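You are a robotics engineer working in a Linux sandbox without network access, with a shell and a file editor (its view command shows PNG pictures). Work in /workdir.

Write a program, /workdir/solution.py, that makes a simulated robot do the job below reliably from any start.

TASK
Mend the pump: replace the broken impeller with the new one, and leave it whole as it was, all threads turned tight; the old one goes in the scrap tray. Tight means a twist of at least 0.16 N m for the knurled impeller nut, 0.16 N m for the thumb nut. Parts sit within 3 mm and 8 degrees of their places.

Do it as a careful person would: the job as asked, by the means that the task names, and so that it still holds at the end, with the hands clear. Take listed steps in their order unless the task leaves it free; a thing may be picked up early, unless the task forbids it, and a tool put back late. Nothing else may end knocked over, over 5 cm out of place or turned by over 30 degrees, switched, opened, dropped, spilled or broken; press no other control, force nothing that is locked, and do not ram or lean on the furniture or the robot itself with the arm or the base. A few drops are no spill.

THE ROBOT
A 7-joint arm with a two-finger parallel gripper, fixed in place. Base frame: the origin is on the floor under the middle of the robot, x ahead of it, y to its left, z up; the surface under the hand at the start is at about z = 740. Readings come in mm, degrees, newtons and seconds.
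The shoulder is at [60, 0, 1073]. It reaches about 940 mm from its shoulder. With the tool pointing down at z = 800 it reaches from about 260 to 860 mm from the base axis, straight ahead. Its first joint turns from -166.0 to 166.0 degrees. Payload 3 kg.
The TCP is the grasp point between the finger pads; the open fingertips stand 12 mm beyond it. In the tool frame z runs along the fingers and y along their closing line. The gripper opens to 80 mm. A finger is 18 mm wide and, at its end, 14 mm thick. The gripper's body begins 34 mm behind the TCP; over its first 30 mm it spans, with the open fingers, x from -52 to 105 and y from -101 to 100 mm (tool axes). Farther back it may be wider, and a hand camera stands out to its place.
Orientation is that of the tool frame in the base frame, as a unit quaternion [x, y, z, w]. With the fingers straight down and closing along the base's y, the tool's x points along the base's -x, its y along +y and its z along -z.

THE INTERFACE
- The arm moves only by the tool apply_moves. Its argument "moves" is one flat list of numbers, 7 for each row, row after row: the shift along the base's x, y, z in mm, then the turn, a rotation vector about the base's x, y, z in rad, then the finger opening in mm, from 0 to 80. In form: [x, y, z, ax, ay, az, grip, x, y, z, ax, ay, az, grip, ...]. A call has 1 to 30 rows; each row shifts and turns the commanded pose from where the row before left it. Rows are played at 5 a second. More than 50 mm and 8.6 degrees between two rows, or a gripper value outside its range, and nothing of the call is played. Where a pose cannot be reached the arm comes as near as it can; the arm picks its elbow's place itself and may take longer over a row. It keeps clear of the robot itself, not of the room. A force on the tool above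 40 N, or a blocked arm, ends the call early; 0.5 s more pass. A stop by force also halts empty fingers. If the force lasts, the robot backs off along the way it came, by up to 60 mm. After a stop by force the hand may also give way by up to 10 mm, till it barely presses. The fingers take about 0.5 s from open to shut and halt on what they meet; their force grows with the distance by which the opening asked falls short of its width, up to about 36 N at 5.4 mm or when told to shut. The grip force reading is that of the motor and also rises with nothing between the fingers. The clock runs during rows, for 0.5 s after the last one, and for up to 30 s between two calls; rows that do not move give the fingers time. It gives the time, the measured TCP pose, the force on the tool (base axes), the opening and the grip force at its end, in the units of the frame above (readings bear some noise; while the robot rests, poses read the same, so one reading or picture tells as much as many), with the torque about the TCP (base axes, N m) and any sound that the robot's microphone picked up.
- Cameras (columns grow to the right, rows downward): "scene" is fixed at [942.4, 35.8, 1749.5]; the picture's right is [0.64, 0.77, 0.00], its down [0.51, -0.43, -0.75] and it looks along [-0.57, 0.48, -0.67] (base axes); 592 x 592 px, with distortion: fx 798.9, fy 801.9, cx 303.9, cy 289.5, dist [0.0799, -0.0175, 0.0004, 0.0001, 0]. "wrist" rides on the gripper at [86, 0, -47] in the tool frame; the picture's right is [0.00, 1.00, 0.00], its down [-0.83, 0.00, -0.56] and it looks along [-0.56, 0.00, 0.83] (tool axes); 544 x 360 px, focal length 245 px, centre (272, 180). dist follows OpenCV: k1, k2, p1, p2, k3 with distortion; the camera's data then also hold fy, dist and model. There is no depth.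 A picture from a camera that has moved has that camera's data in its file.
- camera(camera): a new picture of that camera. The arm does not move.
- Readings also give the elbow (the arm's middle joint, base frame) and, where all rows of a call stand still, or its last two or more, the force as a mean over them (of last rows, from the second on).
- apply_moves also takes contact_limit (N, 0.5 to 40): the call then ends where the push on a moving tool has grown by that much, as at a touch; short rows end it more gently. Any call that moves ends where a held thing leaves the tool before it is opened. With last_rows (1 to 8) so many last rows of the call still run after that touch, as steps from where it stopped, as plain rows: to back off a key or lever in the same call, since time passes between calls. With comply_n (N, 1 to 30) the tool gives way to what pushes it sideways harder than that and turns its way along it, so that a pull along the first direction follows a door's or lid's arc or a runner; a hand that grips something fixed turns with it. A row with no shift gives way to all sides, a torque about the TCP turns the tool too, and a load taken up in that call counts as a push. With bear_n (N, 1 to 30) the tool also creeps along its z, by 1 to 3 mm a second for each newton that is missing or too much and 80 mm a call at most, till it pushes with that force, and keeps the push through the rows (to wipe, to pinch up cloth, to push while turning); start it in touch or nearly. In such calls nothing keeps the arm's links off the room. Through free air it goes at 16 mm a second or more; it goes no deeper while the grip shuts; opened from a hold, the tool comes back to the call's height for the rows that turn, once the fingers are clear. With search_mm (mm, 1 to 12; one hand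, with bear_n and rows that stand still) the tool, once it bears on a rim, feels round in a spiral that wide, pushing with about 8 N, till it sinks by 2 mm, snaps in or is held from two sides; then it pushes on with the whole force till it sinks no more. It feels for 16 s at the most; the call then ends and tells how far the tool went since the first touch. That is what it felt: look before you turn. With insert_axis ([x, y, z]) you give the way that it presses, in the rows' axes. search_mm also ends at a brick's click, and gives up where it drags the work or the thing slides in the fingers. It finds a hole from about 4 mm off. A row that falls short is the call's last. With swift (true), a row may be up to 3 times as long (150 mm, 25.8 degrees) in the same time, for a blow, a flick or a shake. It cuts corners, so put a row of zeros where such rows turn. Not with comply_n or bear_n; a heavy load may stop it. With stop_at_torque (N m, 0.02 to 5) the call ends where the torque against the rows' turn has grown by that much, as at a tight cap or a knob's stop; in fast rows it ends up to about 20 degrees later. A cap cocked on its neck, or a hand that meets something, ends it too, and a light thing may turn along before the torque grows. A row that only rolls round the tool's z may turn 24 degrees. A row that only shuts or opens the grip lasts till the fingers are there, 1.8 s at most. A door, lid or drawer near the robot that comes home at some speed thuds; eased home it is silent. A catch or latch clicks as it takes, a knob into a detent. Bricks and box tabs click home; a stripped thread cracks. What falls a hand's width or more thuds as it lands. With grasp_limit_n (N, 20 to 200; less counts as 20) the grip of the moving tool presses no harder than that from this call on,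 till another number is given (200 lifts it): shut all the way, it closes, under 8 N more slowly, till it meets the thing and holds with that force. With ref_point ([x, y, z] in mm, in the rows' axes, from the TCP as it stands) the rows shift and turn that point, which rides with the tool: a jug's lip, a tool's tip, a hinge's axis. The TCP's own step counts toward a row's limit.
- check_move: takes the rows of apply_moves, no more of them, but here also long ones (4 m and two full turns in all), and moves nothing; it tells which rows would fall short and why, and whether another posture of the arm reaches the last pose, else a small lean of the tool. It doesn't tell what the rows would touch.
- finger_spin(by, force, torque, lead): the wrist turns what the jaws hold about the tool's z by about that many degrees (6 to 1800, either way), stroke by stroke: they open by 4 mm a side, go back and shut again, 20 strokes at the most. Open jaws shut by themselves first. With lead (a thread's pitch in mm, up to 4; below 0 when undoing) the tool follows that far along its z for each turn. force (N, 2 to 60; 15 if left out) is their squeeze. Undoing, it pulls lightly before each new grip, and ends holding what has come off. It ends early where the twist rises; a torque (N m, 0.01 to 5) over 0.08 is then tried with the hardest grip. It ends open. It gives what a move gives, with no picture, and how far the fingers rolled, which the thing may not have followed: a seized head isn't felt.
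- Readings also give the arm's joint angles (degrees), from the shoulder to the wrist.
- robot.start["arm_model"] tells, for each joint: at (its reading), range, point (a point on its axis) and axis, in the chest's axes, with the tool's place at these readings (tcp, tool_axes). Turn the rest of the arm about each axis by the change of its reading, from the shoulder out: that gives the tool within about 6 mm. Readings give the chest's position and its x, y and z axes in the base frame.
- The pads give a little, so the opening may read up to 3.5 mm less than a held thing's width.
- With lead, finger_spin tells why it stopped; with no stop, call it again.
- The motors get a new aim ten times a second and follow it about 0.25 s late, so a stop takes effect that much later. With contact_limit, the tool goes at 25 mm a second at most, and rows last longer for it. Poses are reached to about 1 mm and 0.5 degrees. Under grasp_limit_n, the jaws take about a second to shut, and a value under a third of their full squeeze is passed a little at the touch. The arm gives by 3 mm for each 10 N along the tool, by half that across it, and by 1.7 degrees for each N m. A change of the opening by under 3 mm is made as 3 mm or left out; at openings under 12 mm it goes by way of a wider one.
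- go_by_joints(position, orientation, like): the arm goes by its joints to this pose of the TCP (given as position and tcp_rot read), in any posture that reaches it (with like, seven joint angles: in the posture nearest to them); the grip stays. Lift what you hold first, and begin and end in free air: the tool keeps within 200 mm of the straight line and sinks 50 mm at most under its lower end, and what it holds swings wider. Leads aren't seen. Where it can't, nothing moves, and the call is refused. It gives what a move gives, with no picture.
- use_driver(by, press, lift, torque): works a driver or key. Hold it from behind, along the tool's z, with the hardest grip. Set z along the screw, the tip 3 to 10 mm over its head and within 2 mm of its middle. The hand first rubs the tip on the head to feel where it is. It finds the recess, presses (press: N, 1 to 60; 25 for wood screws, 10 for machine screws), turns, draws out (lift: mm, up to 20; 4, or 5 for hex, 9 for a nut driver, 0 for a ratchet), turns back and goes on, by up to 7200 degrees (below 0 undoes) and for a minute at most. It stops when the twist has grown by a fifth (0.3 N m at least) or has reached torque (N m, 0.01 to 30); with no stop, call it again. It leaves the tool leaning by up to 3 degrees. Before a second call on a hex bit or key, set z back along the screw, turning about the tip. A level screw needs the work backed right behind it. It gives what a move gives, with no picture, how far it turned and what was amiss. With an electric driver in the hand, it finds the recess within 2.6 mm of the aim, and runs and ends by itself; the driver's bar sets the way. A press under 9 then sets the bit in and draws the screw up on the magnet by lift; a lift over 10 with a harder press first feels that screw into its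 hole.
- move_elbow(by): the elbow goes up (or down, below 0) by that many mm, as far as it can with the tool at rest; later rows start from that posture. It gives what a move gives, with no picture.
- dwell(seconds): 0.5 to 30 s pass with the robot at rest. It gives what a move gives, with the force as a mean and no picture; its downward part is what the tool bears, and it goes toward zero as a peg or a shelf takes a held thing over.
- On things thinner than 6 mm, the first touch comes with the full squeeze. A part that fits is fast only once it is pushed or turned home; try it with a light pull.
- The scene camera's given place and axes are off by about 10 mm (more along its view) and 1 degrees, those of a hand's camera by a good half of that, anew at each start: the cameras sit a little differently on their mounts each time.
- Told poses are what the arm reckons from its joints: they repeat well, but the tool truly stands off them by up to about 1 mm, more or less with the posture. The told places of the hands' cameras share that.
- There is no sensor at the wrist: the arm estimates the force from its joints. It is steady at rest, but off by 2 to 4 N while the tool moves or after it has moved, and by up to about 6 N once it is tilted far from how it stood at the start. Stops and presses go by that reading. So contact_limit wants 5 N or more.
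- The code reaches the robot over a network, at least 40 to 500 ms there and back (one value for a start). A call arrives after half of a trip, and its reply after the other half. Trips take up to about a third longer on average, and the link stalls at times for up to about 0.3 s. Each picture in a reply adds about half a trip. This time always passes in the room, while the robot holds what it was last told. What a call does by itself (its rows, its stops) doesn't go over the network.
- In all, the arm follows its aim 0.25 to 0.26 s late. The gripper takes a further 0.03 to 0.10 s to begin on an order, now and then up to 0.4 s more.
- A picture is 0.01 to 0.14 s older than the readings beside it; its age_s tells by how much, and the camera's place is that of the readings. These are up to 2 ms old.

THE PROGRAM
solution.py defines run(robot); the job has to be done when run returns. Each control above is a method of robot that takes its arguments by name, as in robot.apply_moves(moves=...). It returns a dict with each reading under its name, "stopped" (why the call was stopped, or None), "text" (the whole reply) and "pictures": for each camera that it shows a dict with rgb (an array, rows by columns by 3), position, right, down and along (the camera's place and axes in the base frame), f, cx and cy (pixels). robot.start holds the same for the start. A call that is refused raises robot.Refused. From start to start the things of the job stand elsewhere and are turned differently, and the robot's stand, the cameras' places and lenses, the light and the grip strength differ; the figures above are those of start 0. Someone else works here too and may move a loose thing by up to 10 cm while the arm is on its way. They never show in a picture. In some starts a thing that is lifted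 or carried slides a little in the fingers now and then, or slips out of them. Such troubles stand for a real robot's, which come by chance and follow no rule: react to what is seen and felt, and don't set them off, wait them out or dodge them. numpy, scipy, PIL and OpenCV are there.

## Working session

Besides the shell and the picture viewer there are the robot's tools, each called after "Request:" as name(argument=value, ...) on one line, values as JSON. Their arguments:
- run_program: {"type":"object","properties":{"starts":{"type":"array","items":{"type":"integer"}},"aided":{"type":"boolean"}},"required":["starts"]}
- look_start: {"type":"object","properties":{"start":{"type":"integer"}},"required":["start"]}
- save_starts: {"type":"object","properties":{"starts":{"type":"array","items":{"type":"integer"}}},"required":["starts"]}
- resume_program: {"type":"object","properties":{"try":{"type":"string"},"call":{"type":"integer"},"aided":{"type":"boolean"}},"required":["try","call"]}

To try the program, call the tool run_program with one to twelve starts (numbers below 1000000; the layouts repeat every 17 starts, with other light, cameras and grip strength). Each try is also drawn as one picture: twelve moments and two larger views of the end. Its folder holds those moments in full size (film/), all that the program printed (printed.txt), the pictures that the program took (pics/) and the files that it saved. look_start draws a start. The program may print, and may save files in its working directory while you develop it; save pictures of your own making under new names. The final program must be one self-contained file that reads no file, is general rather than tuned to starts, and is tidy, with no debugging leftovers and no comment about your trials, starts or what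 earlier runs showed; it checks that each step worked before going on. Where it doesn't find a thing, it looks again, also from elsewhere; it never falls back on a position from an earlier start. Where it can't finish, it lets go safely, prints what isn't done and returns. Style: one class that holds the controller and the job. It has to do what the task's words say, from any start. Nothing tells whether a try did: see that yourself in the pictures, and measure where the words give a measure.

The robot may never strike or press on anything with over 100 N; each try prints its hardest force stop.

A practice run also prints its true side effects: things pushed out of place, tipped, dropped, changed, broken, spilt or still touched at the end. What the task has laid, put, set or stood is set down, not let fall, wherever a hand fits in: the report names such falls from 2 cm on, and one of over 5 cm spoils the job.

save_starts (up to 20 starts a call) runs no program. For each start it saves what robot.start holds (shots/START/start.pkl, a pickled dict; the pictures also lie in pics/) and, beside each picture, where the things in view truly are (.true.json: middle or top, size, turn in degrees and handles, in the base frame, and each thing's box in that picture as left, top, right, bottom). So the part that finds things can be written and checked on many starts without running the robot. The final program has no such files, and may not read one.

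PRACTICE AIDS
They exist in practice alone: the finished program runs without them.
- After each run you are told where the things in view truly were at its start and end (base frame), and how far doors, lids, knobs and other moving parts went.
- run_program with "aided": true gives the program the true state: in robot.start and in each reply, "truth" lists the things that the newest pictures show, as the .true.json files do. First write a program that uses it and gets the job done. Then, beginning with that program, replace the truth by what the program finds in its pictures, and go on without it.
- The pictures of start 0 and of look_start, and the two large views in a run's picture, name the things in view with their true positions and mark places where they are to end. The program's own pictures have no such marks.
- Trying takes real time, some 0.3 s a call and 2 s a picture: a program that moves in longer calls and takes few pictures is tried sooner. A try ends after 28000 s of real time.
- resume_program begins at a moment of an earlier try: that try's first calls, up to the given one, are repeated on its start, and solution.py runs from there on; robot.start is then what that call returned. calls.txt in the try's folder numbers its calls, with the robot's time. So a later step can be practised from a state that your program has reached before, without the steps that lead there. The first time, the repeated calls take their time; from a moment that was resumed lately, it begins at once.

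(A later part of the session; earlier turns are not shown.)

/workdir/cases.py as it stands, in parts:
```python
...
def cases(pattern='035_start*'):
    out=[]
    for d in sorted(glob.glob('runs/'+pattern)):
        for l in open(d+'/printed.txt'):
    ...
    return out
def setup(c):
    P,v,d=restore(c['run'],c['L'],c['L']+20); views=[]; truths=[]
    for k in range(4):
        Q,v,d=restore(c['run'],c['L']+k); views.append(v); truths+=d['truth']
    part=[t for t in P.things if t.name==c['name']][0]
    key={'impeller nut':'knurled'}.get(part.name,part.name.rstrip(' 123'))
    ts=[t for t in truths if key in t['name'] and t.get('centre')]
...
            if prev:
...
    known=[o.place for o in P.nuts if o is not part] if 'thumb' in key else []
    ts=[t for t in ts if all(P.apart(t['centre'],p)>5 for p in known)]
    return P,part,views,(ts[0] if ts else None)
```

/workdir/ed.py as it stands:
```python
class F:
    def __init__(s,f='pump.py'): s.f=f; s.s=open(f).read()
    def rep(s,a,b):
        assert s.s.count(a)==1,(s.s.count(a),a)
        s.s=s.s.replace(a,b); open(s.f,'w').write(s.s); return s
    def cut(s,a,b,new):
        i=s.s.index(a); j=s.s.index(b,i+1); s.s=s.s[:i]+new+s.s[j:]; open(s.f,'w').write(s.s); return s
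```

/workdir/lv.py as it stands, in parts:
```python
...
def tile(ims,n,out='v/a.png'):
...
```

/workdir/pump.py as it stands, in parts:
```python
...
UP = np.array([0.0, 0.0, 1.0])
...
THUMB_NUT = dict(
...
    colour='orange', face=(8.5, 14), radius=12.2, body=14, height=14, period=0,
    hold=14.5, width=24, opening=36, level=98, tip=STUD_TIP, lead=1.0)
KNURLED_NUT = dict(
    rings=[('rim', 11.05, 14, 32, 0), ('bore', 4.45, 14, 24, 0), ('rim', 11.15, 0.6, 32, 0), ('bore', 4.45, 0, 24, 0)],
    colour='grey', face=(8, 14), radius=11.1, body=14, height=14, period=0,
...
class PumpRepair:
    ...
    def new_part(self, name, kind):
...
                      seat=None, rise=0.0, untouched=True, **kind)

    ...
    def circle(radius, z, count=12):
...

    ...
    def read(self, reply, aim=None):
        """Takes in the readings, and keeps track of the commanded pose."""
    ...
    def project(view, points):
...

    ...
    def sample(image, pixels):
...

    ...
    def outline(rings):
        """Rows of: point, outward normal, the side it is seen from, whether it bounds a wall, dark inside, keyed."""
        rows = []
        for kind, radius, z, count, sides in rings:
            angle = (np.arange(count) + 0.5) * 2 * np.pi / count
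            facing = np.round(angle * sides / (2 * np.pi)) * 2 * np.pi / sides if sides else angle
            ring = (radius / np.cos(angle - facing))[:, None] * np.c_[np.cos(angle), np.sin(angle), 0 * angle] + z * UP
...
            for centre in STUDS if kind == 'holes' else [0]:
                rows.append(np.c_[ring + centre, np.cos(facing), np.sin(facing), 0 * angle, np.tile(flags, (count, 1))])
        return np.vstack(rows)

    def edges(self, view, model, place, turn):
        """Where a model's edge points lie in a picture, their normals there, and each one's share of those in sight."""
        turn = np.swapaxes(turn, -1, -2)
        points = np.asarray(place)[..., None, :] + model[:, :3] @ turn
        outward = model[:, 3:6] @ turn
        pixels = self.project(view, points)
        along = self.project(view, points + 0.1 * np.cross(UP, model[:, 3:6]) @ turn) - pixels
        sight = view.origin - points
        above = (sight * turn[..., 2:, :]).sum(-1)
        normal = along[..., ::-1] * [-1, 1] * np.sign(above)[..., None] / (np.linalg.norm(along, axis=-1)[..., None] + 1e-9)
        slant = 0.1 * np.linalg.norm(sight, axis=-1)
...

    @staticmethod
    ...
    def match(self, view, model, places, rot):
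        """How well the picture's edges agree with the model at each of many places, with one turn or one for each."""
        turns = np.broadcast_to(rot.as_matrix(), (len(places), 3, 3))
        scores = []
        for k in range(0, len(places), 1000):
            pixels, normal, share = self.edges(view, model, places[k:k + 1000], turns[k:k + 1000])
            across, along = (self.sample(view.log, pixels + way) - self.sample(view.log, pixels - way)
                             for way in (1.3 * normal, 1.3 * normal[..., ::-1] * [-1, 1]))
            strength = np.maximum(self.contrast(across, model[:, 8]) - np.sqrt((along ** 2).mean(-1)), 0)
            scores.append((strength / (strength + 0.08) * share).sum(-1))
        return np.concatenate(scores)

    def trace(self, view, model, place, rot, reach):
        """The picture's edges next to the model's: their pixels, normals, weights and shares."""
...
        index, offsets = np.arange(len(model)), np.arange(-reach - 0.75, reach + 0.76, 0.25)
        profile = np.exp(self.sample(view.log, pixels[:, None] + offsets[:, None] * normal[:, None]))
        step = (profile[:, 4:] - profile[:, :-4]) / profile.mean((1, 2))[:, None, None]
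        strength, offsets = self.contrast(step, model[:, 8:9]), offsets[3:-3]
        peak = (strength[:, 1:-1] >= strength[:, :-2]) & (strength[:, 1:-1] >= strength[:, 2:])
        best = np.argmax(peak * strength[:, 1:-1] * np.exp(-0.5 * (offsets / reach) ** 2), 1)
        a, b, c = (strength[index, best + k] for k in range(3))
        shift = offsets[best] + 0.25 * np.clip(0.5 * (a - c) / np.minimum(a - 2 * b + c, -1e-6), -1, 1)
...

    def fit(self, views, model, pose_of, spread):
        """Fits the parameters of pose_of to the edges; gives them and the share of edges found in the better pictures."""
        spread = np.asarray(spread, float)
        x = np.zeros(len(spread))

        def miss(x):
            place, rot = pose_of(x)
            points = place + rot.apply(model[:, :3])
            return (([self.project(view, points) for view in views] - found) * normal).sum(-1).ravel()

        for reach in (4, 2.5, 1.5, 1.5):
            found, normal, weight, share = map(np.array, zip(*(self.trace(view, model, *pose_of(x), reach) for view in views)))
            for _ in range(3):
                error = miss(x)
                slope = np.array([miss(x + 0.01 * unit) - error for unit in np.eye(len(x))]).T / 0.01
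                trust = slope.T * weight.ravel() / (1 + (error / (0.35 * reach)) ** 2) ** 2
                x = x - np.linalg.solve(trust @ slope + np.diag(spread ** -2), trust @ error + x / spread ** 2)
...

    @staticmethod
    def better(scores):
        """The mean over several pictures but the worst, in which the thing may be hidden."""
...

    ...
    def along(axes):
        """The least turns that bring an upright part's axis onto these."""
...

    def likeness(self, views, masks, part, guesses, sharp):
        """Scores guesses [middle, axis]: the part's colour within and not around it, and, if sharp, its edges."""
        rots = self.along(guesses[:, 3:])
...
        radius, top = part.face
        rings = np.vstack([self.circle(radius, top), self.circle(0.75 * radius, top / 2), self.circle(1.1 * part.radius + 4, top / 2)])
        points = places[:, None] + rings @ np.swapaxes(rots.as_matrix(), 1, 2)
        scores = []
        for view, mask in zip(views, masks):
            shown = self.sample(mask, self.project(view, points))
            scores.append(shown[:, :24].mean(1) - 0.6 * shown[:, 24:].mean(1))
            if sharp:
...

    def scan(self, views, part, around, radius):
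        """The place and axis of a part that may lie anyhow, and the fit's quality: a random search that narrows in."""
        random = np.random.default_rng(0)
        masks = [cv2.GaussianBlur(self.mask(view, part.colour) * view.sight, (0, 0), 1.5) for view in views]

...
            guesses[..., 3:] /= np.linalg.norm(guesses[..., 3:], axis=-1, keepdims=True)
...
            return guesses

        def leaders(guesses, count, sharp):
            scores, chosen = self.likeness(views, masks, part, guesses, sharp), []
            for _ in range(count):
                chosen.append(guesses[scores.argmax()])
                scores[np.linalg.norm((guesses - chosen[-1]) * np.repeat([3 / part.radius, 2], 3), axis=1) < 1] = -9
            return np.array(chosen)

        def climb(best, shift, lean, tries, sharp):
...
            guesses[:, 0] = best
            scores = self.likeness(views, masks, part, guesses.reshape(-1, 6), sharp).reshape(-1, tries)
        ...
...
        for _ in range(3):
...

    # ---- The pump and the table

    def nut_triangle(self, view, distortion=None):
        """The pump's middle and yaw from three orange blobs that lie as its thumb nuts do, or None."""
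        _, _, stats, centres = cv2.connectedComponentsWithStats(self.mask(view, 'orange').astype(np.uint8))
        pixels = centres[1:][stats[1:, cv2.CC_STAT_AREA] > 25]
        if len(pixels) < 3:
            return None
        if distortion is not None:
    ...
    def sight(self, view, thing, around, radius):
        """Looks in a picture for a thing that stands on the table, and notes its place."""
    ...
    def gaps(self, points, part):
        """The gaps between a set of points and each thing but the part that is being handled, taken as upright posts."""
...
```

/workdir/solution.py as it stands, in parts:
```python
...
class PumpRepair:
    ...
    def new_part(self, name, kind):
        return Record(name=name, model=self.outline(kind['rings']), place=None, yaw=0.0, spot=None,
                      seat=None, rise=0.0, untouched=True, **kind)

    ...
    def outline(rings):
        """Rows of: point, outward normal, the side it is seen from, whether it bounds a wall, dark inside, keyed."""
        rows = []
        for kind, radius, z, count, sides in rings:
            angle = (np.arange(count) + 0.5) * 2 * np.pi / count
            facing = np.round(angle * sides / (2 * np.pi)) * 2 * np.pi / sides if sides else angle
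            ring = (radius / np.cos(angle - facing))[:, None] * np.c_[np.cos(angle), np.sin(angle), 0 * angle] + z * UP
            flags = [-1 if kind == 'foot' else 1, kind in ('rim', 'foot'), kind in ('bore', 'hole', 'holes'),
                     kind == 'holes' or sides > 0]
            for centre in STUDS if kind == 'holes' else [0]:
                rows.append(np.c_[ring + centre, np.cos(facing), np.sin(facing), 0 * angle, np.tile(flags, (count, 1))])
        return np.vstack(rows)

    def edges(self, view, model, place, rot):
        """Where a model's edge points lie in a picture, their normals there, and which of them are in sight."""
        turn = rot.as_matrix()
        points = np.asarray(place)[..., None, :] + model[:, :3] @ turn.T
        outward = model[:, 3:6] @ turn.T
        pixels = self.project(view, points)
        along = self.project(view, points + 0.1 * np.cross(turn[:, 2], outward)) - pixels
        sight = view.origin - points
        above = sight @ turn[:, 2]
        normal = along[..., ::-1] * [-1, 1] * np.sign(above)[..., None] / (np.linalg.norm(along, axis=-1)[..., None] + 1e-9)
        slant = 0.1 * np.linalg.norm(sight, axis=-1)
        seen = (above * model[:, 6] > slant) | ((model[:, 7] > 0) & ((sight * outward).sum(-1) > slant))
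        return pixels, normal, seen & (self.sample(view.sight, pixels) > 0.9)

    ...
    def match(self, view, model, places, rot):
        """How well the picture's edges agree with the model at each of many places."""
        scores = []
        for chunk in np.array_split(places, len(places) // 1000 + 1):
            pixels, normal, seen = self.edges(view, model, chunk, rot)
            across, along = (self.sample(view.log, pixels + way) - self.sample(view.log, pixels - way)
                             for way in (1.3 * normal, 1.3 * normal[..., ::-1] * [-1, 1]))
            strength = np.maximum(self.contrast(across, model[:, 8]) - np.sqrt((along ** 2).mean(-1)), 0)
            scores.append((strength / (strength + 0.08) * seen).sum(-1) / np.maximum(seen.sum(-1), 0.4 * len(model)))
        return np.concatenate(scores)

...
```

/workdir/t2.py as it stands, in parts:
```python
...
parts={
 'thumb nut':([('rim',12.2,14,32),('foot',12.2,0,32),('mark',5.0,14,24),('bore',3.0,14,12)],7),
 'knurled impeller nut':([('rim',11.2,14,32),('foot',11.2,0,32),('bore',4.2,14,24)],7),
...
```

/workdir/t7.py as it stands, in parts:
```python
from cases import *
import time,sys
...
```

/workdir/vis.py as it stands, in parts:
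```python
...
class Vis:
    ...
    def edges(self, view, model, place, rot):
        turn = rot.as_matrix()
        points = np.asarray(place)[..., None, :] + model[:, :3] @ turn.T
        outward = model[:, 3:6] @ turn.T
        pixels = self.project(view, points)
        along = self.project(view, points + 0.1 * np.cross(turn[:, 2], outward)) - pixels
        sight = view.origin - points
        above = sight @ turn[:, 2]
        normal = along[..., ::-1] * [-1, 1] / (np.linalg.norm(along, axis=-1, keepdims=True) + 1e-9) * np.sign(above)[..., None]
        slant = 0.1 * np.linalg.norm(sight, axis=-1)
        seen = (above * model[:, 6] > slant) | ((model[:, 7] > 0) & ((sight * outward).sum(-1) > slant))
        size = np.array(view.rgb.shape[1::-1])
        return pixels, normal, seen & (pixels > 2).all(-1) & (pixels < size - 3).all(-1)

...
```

```bash
cd /workdir && grep -n "def scan\|def likeness\|def gaps\|def gap\b" pump.py && python3 - <<'E'
from ed import F
f=F('pump.py')
f.s=f.s.replace("('foot', ","('rim', "); open('pump.py','w').write(f.s)
f.rep("""    rings=[('rim', 12.2, 13.8, 32, 0), ('rim', 12.1, 0.4, 32, 0), ('mark', 4.95, 14.3, 24, 0), ('bore', 3.2, 14.1, 12, 0)],
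""","""    rings=[('rim', 12.2, 13.8, 32, 0), ('mark', 4.95, 14.3, 24, 0), ('bore', 3.2, 14.1, 12, 0),
           ('rim', 12.1, 0.4, 32, 0), ('mark', 4.95, -0.3, 24, 0), ('bore', 3.2, -0.1, 12, 0)],
""")
f.rep("('rim', 11.15, 0.6, 32, 0), ('bore', 4.45, 14, 24, 0)],","('bore', 4.45, 14, 24, 0), ('rim', 11.15, 0.6, 32, 0), ('bore', 4.45, 0, 24, 0)],")
f.rep("""            flags = [-1 if kind == 'foot' else 1, kind in ('rim', 'foot'), kind in ('bore', 'hole', 'holes'),
                     kind == 'holes' or sides > 0]
""","""            flags = [np.sign(z - 1), kind == 'rim', kind in ('bore', 'hole', 'holes'), kind == 'holes' or sides > 0]
""")
f.rep("their normals there, and which of them are in sight.","their normals there, and each one's share of those in sight.")
f.rep("""        seen = (above * model[:, 6] > slant) | ((model[:, 7] > 0) & ((sight * outward).sum(-1) > slant))
        return pixels, normal, seen & (self.sample(view.sight, pixels) > 0.9)
""","""        facing = (above * model[:, 6] > slant) | ((model[:, 7] > 0) & ((sight * outward).sum(-1) > slant))
        seen = facing & (self.sample(view.sight, pixels) > 0.9)
        return pixels, normal, seen / np.maximum(seen.sum(-1), 0.5 * facing.sum(-1) + 1)[..., None]
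""")
f.rep("pixels, normal, seen = self.edges(view, model, places[k:k + 1000]","pixels, normal, share = self.edges(view, model, places[k:k + 1000]")
f.rep("(strength / (strength + 0.08) * seen).sum(-1) / np.maximum(seen.sum(-1), 0.4 * len(model)))","(strength / (strength + 0.08) * share).sum(-1))")
f.rep("their pixels, normals and weights, and which were looked for.","their pixels, normals, weights and shares.")
f.rep("pixels, normal, seen = self.edges(view, model, place, rot.as_matrix())","pixels, normal, share = self.edges(view, model, place, rot.as_matrix())")
f.rep("        return pixels + shift[:, None] * normal, normal, seen * peak[index, best] * np.clip(b / 0.08, 0, 1) * (b > 0.02), seen\n",
"""        weight = (share > 0) * peak[index, best] * np.clip(b / 0.08, 0, 1) * (b > 0.02)
        return pixels + shift[:, None] * normal, normal, weight, share
""")
f.rep("found, normal, weight, seen = map(","found, normal, weight, share = map(")
f.rep("""        hits = weight * (np.abs(miss(x)) < 0.9).reshape(weight.shape)
        return x, self.better(hits.sum(1) / np.maximum(seen.sum(1), 0.4 * len(model)))
""","""        return x, self.better((weight * share * (np.abs(miss(x)) < 0.9).reshape(weight.shape)).sum(1))
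""")
f.cut("    def likeness(self","    # ---- The pump and the table",'''    def likeness(self, views, masks, part, guesses, sharp):
        """Scores guesses [middle, axis]: the part's colour within and not around it, and, if sharp, its edges."""
        rots = self.along(guesses[:, 3:])
        places = guesses[:, :3] - guesses[:, 3:] * part.height / 2
        radius, top = part.face
        rings = np.vstack([self.circle(radius, top), self.circle(0.75 * radius, top / 2), self.circle(1.1 * part.radius + 4, top / 2)])
        points = places[:, None] + rings @ np.swapaxes(rots.as_matrix(), 1, 2)
        scores = []
        for view, mask in zip(views, masks):
            shown = self.sample(mask, self.project(view, points))
            scores.append(shown[:, :24].mean(1) - 0.6 * shown[:, 24:].mean(1))
            if sharp:
                scores[-1] += 4 * self.match(view, part.plain[::2], places, rots)
        sunk = np.minimum(points[:, :12, 2].min(1), places[:, 2] + guesses[:, 5] * part.height) < self.table - 3
        buried = self.gaps(guesses[:, None, :3], part).min(-1) < -5
        return self.better(scores) - 5 * (sunk | buried)

    def scan(self, views, part, around, radius):
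        """The place and axis of a part that may lie anyhow, and the fit's quality: a random search that narrows in."""
        random = np.random.default_rng(0)
        masks = [cv2.GaussianBlur(self.mask(view, part.colour) * view.sight, (0, 0), 1.5) for view in views]

        def scatter(near, shift, lean):
            scale = np.repeat([shift, lean], 3) * np.repeat(random.uniform(0.1, 1, (*near.shape[:-1], 2)) ** 2, 3, -1)
            guesses = near + random.normal(size=near.shape) * scale
            guesses[..., 3:] /= np.linalg.norm(guesses[..., 3:], axis=-1, keepdims=True)
            if part not in (self.old, self.new):
                guesses[..., 3:] *= np.sign(guesses[..., 5:] + 0.1)
            return guesses

        def leaders(guesses, count, sharp):
            scores, chosen = self.likeness(views, masks, part, guesses, sharp), []
            for _ in range(count):
                chosen.append(guesses[scores.argmax()])
                scores[np.linalg.norm((guesses - chosen[-1]) * np.repeat([3 / part.radius, 2], 3), axis=1) < 1] = -9
            return np.array(chosen)

        def climb(best, shift, lean, tries, sharp):
            guesses = scatter(np.repeat(best[:, None], tries, 1), shift, lean)
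            guesses[:, 0] = best
            scores = self.likeness(views, masks, part, guesses.reshape(-1, 6), sharp).reshape(-1, tries)
            return guesses[np.arange(len(best)), scores.argmax(1)]

        def settle(leader):
            def pose_of(x):
                rot = self.along(leader[3:]) * Rotation.from_rotvec(np.radians([x[3], x[4], 0]))
                return leader[:3] + x[:3] - rot.apply(UP) * part.height / 2, rot

            x, quality = self.fit(views, part.plain, pose_of, [4, 4, 4, 10, 10])
            place, rot = pose_of(x)
            colour = self.likeness(views, masks, part, np.r_[leader[:3] + x[:3], rot.apply(UP)][None], False)[0]
            return quality + 0.3 * colour + 0.12 * (rot.apply(UP)[2] > -0.2), place, rot.apply(UP), quality, colour

        middles = [*around[:2], self.table] + random.uniform([-radius, -radius, 5], [radius, radius, 135], (100000, 3))
        best = leaders(scatter(np.c_[middles, np.tile(UP, (len(middles), 1))], 0, 5), 80, False)
        for _ in range(3):
            best = climb(best, 0.5 * part.radius, 0.8, 120, False)
        best = leaders(best, 24, False)
        for count in (16, 16, 10, 10, 10, 6):
            best = leaders(climb(best, 6, 40 / part.radius, 7000 // len(best), True), count, True)
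        return sorted(map(settle, best), key=lambda fit: -fit[0])

''')
f.rep("""        return Record(name=name, model=self.outline(kind['rings']), place=None, yaw=0.0, spot=None,
""","""        model = self.outline(kind['rings'])
        return Record(name=name, model=model, plain=model[model[:, 9] == 0], place=None, yaw=0.0, spot=None,
""")
f.rep("if part not in (self.old, self.new):","if part.period != 60:")
s=open('cases.py').read()
s=s.replace("    known=[o.place","""    if 'thumb' in key:
        for o in P.nuts:
            prev=[k for k in cases(c['run']) if k['name']==o.name and k['L']<c['L']]
            if prev:
                t=setup(prev[0])[3]
                if t: o.place=np.array(t['centre'])-7*UP
    known=[o.place""")
open('cases.py','w').write(s)
E
sed -i 's/ok=e<3 and/ok=e<3.5 and/' t7.py; OMP_NUM_THREADS=1 OPENBLAS_NUM_THREADS=1 timeout 570 python3 t7.py . | grep -v "^ok .*thumb.*tilt\(0\|180\) "
```

```text
476:    def likeness(self, views, masks, part, guesses, sharp):
493:    def scan(self, views, part, around, radius):
749:    def gaps(self, points, part):
ok  start15 broken impeller L56 r134 z13 tilt0 away74 | err 1.2 0 q 0.83 c 0.85 | wrong q 0.38 c 0.82 | 5s
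ok  start16 broken impeller L51 r205 z43 tilt0 away116 | err 1.3 0 q 0.75 c 0.82 | wrong q 0.65 c 0.83 | 5s
ok  start1 impeller nut L45 r53 z73 tilt0 away11 | err 1.4 1 q 0.94 c 0.85 | wrong q 0.62 c 0.30 | 4s
BAD start10 impeller nut L46 r23 z72 tilt134 away31 | err 202.5 1 q 0.52 c 0.42 | wrong q 0.52 c 0.42 | 4s
BAD start13 impeller nut L45 r24 z70 tilt90 away18 | err 214.9 -45 q 0.77 c 0.27 | wrong q 0.77 c 0.27 | 4s
ok  start15 impeller nut L50 r104 z12 tilt90 away14 | err 1.0 -1 q 0.89 c 0.62 | wrong q 0.51 c 0.33 | 4s
ok  start17 impeller nut L45 r59 z73 tilt0 away9 | err 0.9 1 q 0.99 c 0.84 | wrong q 0.52 c 0.36 | 4s
ok  start2 impeller nut L47 r24 z70 tilt90 away21 | err 0.6 -1 q 0.85 c 0.65 | wrong q 0.50 c 0.29 | 4s
ok  start6 impeller nut L45 r101 z13 tilt0 away3 | err 0.5 0 q 0.96 c 0.90 | wrong q 0.54 c 0.38 | 4s
ok  start15 new impeller L63 r160 z14 tilt180 away102 | err 0.7 -0 q 0.87 c 1.00 | wrong q 0.72 c 1.00 | 5s
ok  start16 new impeller L56 r133 z13 tilt0 away50 | err 0.4 0 q 0.90 c 1.00 | wrong q 0.34 c -4.09 | 5s
ok  start6 new impeller L57 r234 z14 tilt180 away182 | err 0.9 -2 q 0.76 c 0.87 | wrong q 0.63 c 0.86 | 5s
ok  start14 strainer cage L36 r1 z91 tilt0 away1 | err 1.8 0 q 0.78 c 0.69 | wrong q 0.42 c 0.74 | 7s
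ok  start4 strainer cage L35 r154 z21 tilt0 away15 | err 1.2 1 q 0.85 c 0.74 | wrong q 0.37 c 0.70 | 7s
ok  start11 suction plate L40 r86 z62 tilt67 away29 | err 0.7 0 q 0.77 c 0.51 | wrong q 0.48 c 0.46 | 8s
ok  start2 suction plate L40 r159 z22 tilt12 away50 | err 0.4 -0 q 0.92 c 0.99 | wrong q 0.21 c 0.56 | 8s
ok  start4 suction plate L42 r11 z118 tilt0 away16 | err 0.9 0 q 0.86 c 0.93 | wrong q 0.29 c 0.70 | 8s
ok  start7 suction plate L40 r128 z64 tilt11 away9 | err 1.4 -1 q 0.84 c 0.97 | wrong q 0.18 c 0.47 | 7s
ok  start1 thumb nut 2 L21 r143 z13 tilt90 away60 | err 2.0 -0 q 0.95 c 0.62 | wrong q 0.44 c 0.62 | 5s
ok  start10 thumb nut 1 L14 r121 z13 tilt90 away11 | err 1.2 -0 q 0.73 c 0.64 | wrong q 0.38 c 0.60 | 5s
ok  start10 thumb nut 2 L21 r191 z13 tilt90 away143 | err 1.7 -0 q 0.89 c 0.61 | wrong q 0.83 c -4.33 | 5s
BAD start14 thumb nut 2 L21 r128 z13 tilt90 away30 | err 3.5 -0 q 0.76 c 0.62 | wrong q 0.46 c 0.70 | 4s
BAD start16 thumb nut 1 L14 r337 z7 tilt0 away245 | err 391.4 47 q 0.54 c 0.67 | wrong q 0.54 c 0.67 | 4s
ok  start17 thumb nut 1 L14 r206 z13 tilt90 away142 | err 1.6 -0 q 0.90 c 0.62 | wrong q 0.43 c 0.68 | 5s
ok  start17 thumb nut 3 L28 r114 z13 tilt90 away24 | err 1.1 -0 q 0.88 c 0.64 | wrong - | 5s
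ok  start4 thumb nut 3 L28 r158 z13 tilt145 away80 | err 1.5 0 q 0.78 c 0.80 | wrong - | 5s
ok  start6 thumb nut 1 L14 r104 z13 tilt90 away15 | err 0.5 -0 q 0.93 c 0.63 | wrong q 0.49 c 0.55 | 5s
ok  start7 thumb nut 2 L21 r80 z19 tilt90 away16 | err 2.2 -1 q 0.79 c 0.54 | wrong q 0.50 c 0.74 | 4s
```

```bash
cd /workdir && python3 - <<'E'
from ed import F
f=F('pump.py')
f.rep("shown[:, :24].mean(1) - 0.6 * shown[:, 24:].mean(1)","shown[:, :24].mean(1) - shown[:, 24:].mean(1)")
f.rep("""        masks = [cv2.GaussianBlur(self.mask(view, part.colour) * view.sight, (0, 0), 1.5) for view in views]
""","""        mirroring = 0.5 if part.colour == 'grey' else 0
        masks = [np.maximum(self.mask(view, part.colour), mirroring * self.mask(view, 'table')) for view in views]
        masks = [cv2.GaussianBlur(mask * view.sight, (0, 0), 1.5) for mask, view in zip(masks, views)]
""")
E
OMP_NUM_THREADS=1 OPENBLAS_NUM_THREADS=1 timeout 570 python3 t7.py . | grep -v "^ok .*thumb.*tilt\(0\|180\) "
```

```text
ok  start15 broken impeller L56 r134 z13 tilt0 away74 | err 1.2 1 q 0.84 c 0.76 | wrong q 0.36 c 0.70 | 5s
ok  start16 broken impeller L51 r205 z43 tilt0 away116 | err 1.3 0 q 0.77 c 0.75 | wrong q 0.65 c 0.68 | 5s
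ok  start1 impeller nut L45 r53 z73 tilt0 away11 | err 1.3 1 q 0.94 c 0.81 | wrong q 0.43 c 0.40 | 4s
BAD start10 impeller nut L46 r23 z72 tilt134 away31 | err 51.0 25 q 0.46 c 0.34 | wrong q 0.46 c 0.34 | 4s
ok  start13 impeller nut L45 r24 z70 tilt90 away18 | err 1.7 -1 q 0.69 c 0.46 | wrong q 0.75 c -0.06 | 4s
ok  start15 impeller nut L50 r104 z12 tilt90 away14 | err 1.1 -1 q 0.89 c 0.23 | wrong q 0.41 c 0.52 | 4s
ok  start17 impeller nut L45 r59 z73 tilt0 away9 | err 0.9 1 q 0.99 c 0.72 | wrong q 0.48 c 0.52 | 4s
ok  start2 impeller nut L47 r24 z70 tilt90 away21 | err 0.9 -2 q 0.87 c 0.50 | wrong q 0.52 c 0.14 | 4s
ok  start6 impeller nut L45 r101 z13 tilt0 away3 | err 0.5 0 q 0.96 c 0.61 | wrong q 0.40 c 0.45 | 4s
BAD start15 new impeller L63 r160 z14 tilt180 away102 | err 23.2 -180 q 0.72 c 0.99 | wrong q 0.72 c 0.99 | 5s
ok  start16 new impeller L56 r133 z13 tilt0 away50 | err 0.4 0 q 0.89 c 1.00 | wrong q 0.34 c 0.88 | 5s
ok  start6 new impeller L57 r234 z14 tilt180 away182 | err 0.9 -2 q 0.74 c 0.85 | wrong q 0.62 c 0.86 | 5s
ok  start14 strainer cage L36 r1 z91 tilt0 away1 | err 1.8 0 q 0.83 c 0.58 | wrong q 0.42 c 0.55 | 7s
ok  start4 strainer cage L35 r154 z21 tilt0 away15 | err 1.2 1 q 0.85 c 0.56 | wrong q 0.26 c 0.55 | 7s
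ok  start11 suction plate L40 r86 z62 tilt67 away29 | err 2.2 -1 q 0.50 c 0.26 | wrong q 0.41 c 0.26 | 8s
ok  start2 suction plate L40 r159 z22 tilt12 away50 | err 0.4 -0 q 0.92 c 0.64 | wrong q 0.29 c 0.57 | 8s
ok  start4 suction plate L42 r11 z118 tilt0 away16 | err 0.8 0 q 0.86 c 0.67 | wrong q 0.30 c 0.52 | 7s
ok  start7 suction plate L40 r128 z64 tilt11 away9 | err 1.4 -1 q 0.84 c 0.71 | wrong q 0.23 c 0.42 | 7s
ok  start1 thumb nut 2 L21 r143 z13 tilt90 away60 | err 1.9 -0 q 0.96 c 0.39 | wrong q 0.44 c 0.42 | 5s
ok  start10 thumb nut 1 L14 r121 z13 tilt90 away11 | err 1.2 -0 q 0.73 c 0.41 | wrong q 0.38 c 0.63 | 5s
ok  start10 thumb nut 2 L21 r191 z13 tilt90 away143 | err 1.6 -1 q 0.88 c 0.40 | wrong q 0.83 c -4.48 | 5s
ok  start14 thumb nut 2 L21 r128 z13 tilt90 away30 | err 3.5 -0 q 0.76 c 0.39 | wrong q 0.47 c 0.58 | 5s
BAD start16 thumb nut 1 L14 r337 z7 tilt0 away245 | err 390.3 46 q 0.53 c 0.54 | wrong q 0.53 c 0.54 | 4s
ok  start17 thumb nut 1 L14 r206 z13 tilt90 away142 | err 1.5 -1 q 0.88 c 0.39 | wrong q 0.94 c -4.43 | 5s
ok  start17 thumb nut 3 L28 r114 z13 tilt90 away24 | err 1.2 -0 q 0.89 c 0.43 | wrong q 0.37 c 0.49 | 5s
ok  start4 thumb nut 3 L28 r158 z13 tilt145 away80 | err 1.5 0 q 0.79 c 0.74 | wrong - | 4s
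ok  start6 thumb nut 1 L14 r104 z13 tilt90 away15 | err 0.5 -0 q 0.92 c 0.41 | wrong q 0.50 c 0.33 | 5s
ok  start7 thumb nut 2 L21 r80 z19 tilt90 away16 | err 2.1 -0 q 0.79 c 0.39 | wrong q 0.47 c 0.57 | 5s
```

```bash
cd /workdir && python3 - <<'E'
from cases import *
C=cases(); ims=[]
for key in [('035_start10',46),('035_start11',40),('035_start13',45)]:
    c=[c for c in C if (c['run'],c['L'])==key][0]
    P,part,views,t=setup(c)
    masks=[cv2.GaussianBlur(np.maximum(P.mask(v,'grey'),.5*P.mask(v,'table'))*v.sight,(0,0),1.5) for v in views]
    tl=np.radians(min(t['tilt'],180-t['tilt'])); az=np.radians(np.arange(0,360,5))
    G=np.c_[np.tile(t['centre'],(72,1)),np.sin(tl)*np.cos(az),np.sin(tl)*np.sin(az),np.cos(tl)+0*az]
    s=P.likeness(views,masks,part,G,True); g=G[s.argmax()]
    print(key,'sharp',s.max(),'colour',P.likeness(views,masks,part,g[None],False),'gaps',P.gaps(g[None,None,:3],part).min())
    for f in P.scan(views,part,part.place,200): print('   ',np.round(f[1]+f[2]*part.height/2-t['centre']),np.round(f[2],2),np.round(f[3:],2))
    for v,m in zip(views,masks):
        x,y=P.project(v,np.array(t['centre'])).astype(int); r=40 if part.lead else 100
        im=np.pad(np.hstack([v.rgb[...,::-1]]),((r,r),(r,r),(0,0)))[y:y+2*r,x:x+2*r]; mm=np.pad((m*255).astype(np.uint8),r)[y:y+2*r,x:x+2*r]
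        ims+=[cv2.resize(im,(160,160)),cv2.resize(np.dstack([mm]*3),(160,160))]
tile(ims,8)
E
```

```text
('035_start10', 46) sharp -0.9987196922302246 colour [-4.27527398] gaps -33.14504013591623
    [-23.   5.  45.] [-0.86 -0.39  0.32] [0.46 0.34]
    [31. 53. -9.] [0.04 0.93 0.37] [0.41 0.21]
    [ 62.  41. -12.] [0.64 0.49 0.59] [0.41 0.03]
    [20. 47. 11.] [0.1  0.98 0.19] [0.35 0.18]
    [53. 40. -4.] [0.59 0.58 0.57] [0.33 0.11]
    [ 51.  47. -11.] [0.41 0.83 0.38] [0.3  0.12]
('035_start11', 40) sharp 2.6352341175079346 colour [0.23533206] gaps 22.030360716960658
    [-0. -0. -2.] [ 0.87 -0.28  0.41] [0.5  0.26]
    [ 35. 165.  59.] [-0.03  0.77  0.64] [0.41 0.26]
    [ -1.  -7. -22.] [-0.16  0.4   0.9 ] [0.26 0.34]
    [  27. -117.   44.] [-0.75  0.66  0.03] [0.19 0.33]
    [16. -4.  3.] [0.31 0.62 0.72] [0.17 0.36]
    [  50. -150.   42.] [-0.75 -0.66  0.09] [0.16 0.3 ]
('035_start13', 45) sharp 2.376091957092285 colour [0.56341648] gaps 4.42313491294685
    [-1.  1. -0.] [ 0.38 -0.92 -0.02] [0.69 0.46]
    [-2.  1. -0.] [-0.37  0.92  0.11] [0.64 0.49]
    [ 49. 194. -61.] [0.03 0.7  0.71] [ 0.75 -0.06]
    [-1.  0.  4.] [-0.41  0.9   0.17] [0.57 0.52]
    [-63. -36.  -1.] [-0.78 -0.37  0.5 ] [0.5  0.13]
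    [-185.  -44.   -5.] [-0.68 -0.21  0.71] [0.4  0.15]
```

View /workdir/v/a.png

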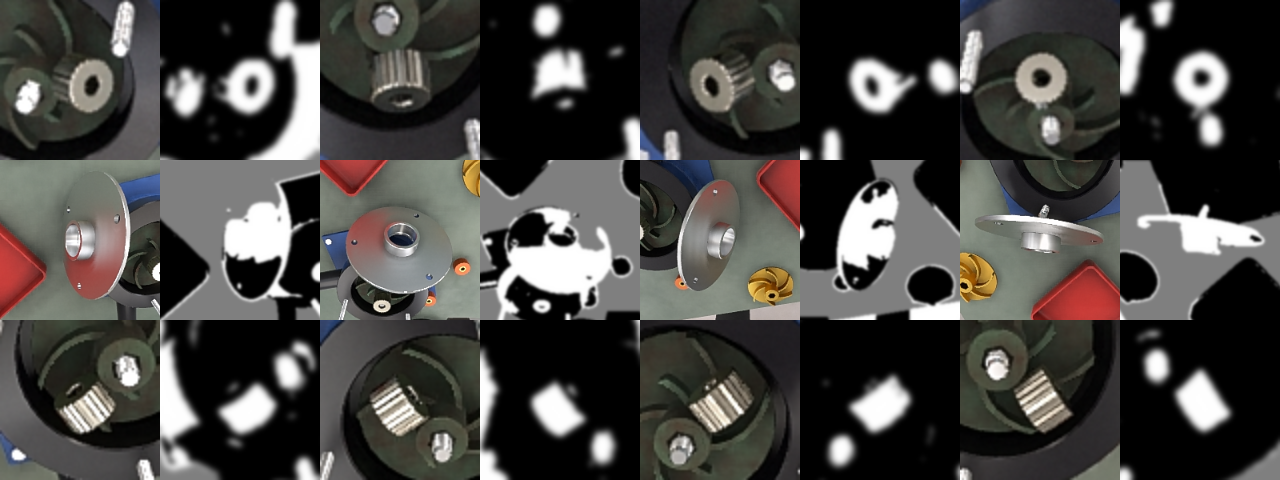

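```bash
cd /workdir && python3 - <<'E'
from cases import *
c=[c for c in cases() if (c['run'],c['L'])==('035_start10',46)][0]
P,part,views,t=setup(c); print(np.round(P.gaps(np.array(t['centre'])[None],part))); print(P.pump,[(o.name,np.round(o.place)) for o in P.things])
import cv2
w=np.clip(P.wall+128,0,255).astype(np.uint8); im=np.dstack([P.free*255,(P.wall<0)*255,w]).astype(np.uint8); x,y=((P.pump[:2]-P.cells[0,0])/5).astype(int); cv2.circle(im,(x,y),13,(0,0,0),1)
cv2.imwrite('v/a.png',cv2.resize(im[::-1],None,fx=2,fy=2,interpolation=cv2.INTER_NEAREST))
E
```

```text
[ 13.  18.  54.  31.  69.  72.  78.  85.  87.  87. 168. 168. 270. 270.
 154. 198. 172. 216.  11.   3. 147. 166. 100. 166. -33.]
[199.60025381 614.56179472 739.11979676] [('thumb nut 1', array([ 80., 635., 739.])), ('thumb nut 2', array([ 97., 453., 739.])), ('thumb nut 3', array([434., 497., 739.])), ('strainer cage', array([-35., 666., 739.])), ('suction plate', array([-30., 501., 739.])), ('impeller nut', array([146., 611., 739.])), ('broken impeller', array([200., 615., 786.])), ('new impeller', array([315., 490., 739.])), ('scrap tray', array([362., 634., 739.]))]
```

View /workdir/v/a.png

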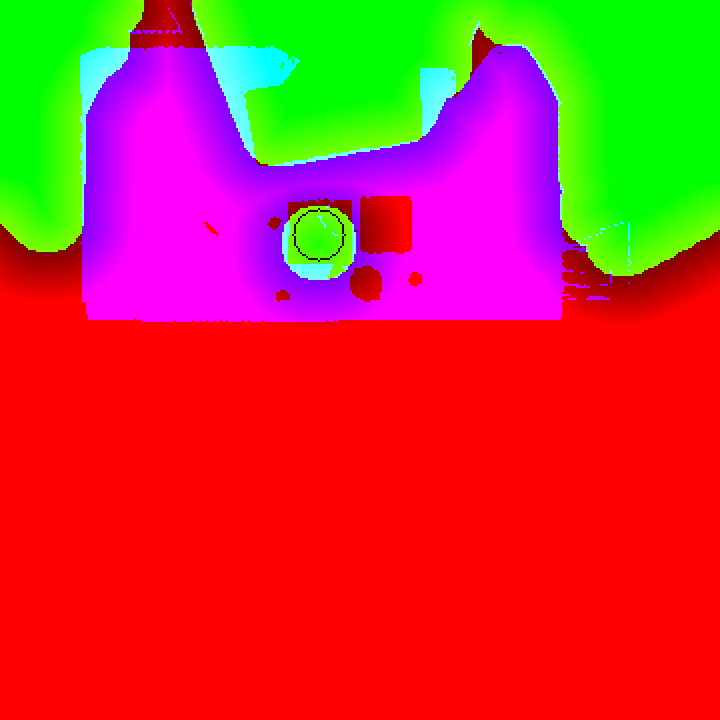

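```bash
cd /workdir && cat > solution.py <<'E'
def run(robot):
    for m in ([0,0,-20,0,0,0,30], [0,0,-20,0,0,0,30, 900,0,0,0,0,0,30], [0,0,0,0,0,5.0,30], [-100,100,-60,0,0,0,30, 0,0,0,0,1.2,0,30], [-100,100,-60,0,0,0,30, 0,0,0,0,-1.2,0,30]):
        r = robot.check_move(moves=[float(v) for v in m]); print({k: v for k, v in r.items() if k != 'pictures'})
E
```

```text
(no output)
```

Request:
resume_program(try="032_start9", call=22, aided=true)

```text
start 9: the program ran to its end; ended at 28 s after 5 calls; force stops 0; side effects: none; picture: runs/039_start9/film.png
truly, at the start (base frame, mm): new impeller middle [411.0, 507.0, 753.0], turned 38.0 degrees; suction plate middle [470.0, 329.0, 815.0], turned -45.0 degrees; strainer cage middle [470.0, 329.0, 831.0], turned -45.0 degrees; thumb nut middle [508.0, 367.0, 845.0], turned -45.0 degrees; thumb nut middle [418.0, 343.0, 845.0], turned -45.0 degrees; thumb nut middle [484.0, 277.0, 845.0], turned -45.0 degrees; scrap top [695.0, 106.0, 744.0], turned 20.0 degrees
truly, at the end (base frame, mm): new impeller middle [411.0, 507.0, 753.0], turned 38.0 degrees; suction plate middle [470.0, 329.0, 815.0], turned -45.0 degrees; strainer cage middle [470.0, 329.0, 831.0], turned -45.0 degrees; thumb nut middle [508.0, 367.0, 845.0], turned -45.0 degrees; thumb nut middle [418.0, 343.0, 845.0], turned -45.0 degrees; thumb nut middle [484.0, 277.0, 845.0], turned -45.0 degrees; leaflet middle [715.0, 468.0, 873.0], turned -53.0 degrees; scrap tray middle [695.0, 106.0, 755.0], turned 20.0 degrees
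oot_top_z': [740.0, 767.0]}, {'name': 'suction plate', 'centre': [470.0, 329.0, 815.0], 'size': [128.0, 128.0, 19.0], 'yaw': -45.0, 'tilt': 0, 'foot_top_z': [806.0, 825.0]}, {'name': 'strainer cage', 'centre': [470.0, 329.0, 831.0], 'size': [128.0, 128.0, 43.0], 'yaw': -45.0, 'tilt': 0, 'foot_top_z': [810.0, 853.0]}, {'name': 'thumb nut', 'centre': [508.0, 367.0, 845.0], 'size': [25.0, 25.0, 14.0], 'yaw': -45.0, 'tilt': 0, 'foot_top_z': [838.0, 852.0]}, {'name': 'thumb nut', 'centre': [418.0, 343.0, 845.0], 'size': [25.0, 25.0, 14.0], 'yaw': -45.0, 'tilt': 0, 'foot_top_z': [838.0, 852.0]}, {'name': 'thumb nut', 'centre': [484.0, 277.0, 845.0], 'size': [25.0, 25.0, 14.0], 'yaw': -45.0, 'tilt': 0, 'foot_top_z': [838.0, 852.0]}, {'name': 'leaflet', 'centre': [715.0, 468.0, 873.0], 'size': [420.0, 193.0, 265.0], 'yaw': -53.0, 'tilt': 0, 'foot_top_z': [740.0, 1005.0]}, {'name': 'scrap tray', 'centre': [695.0, 106.0, 755.0], 'size': [125.0, 125.0, 30.0], 'yaw': 20.0, 'tilt': 0, 'foot_top_z': [740.0, 770.0]}]}
{'stopped': None, 'text': "would fall short: row 2 (row 2: the arm would meet the robot's body; short by 0.0 mm and 17.0 degrees; another posture of the arm reaches the last pose)", 'would fall short': "row 2 (row 2: the arm would meet the robot's body; short by 0.0 mm and 17.0 degrees; another posture of the arm reaches the last pose)", 'truth': [{'name': 'new impeller', 'centre': [411.0, 507.0, 753.0], 'size': [77.0, 78.0, 27.0], 'yaw': 38.0, 'tilt': 0, 'foot_top_z': [740.0, 767.0]}, {'name': 'suction plate', 'centre': [470.0, 329.0, 815.0], 'size': [128.0, 128.0, 19.0], 'yaw': -45.0, 'tilt': 0, 'foot_top_z': [806.0, 825.0]}, {'name': 'strainer cage', 'centre': [470.0, 329.0, 831.0], 'size': [128.0, 128.0, 43.0], 'yaw': -45.0, 'tilt': 0, 'foot_top_z': [810.0, 853.0]}, {'name':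 'thumb nut', 'centre': [508.0, 367.0, 845.0], 'size': [25.0, 25.0, 14.0], 'yaw': -45.0, 'tilt': 0, 'foot_top_z': [838.0, 852.0]}, {'name': 'thumb nut', 'centre': [418.0, 343.0, 845.0], 'size': [25.0, 25.0, 14.0], 'yaw': -45.0, 'tilt': 0, 'foot_top_z': [838.0, 852.0]}, {'name': 'thumb nut', 'centre': [484.0, 277.0, 845.0], 'size': [25.0, 25.0, 14.0], 'yaw': -45.0, 'tilt': 0, 'foot_top_z': [838.0, 852.0]}, {'name': 'leaflet', 'centre': [715.0, 468.0, 873.0], 'size': [420.0, 193.0, 265.0], 'yaw': -53.0, 'tilt': 0, 'foot_top_z': [740.0, 1005.0]}, {'name': 'scrap tray', 'centre': [695.0, 106.0, 755.0], 'size': [125.0, 125.0, 30.0], 'yaw': 20.0, 'tilt': 0, 'foot_top_z': [740.0, 770.0]}]}
```

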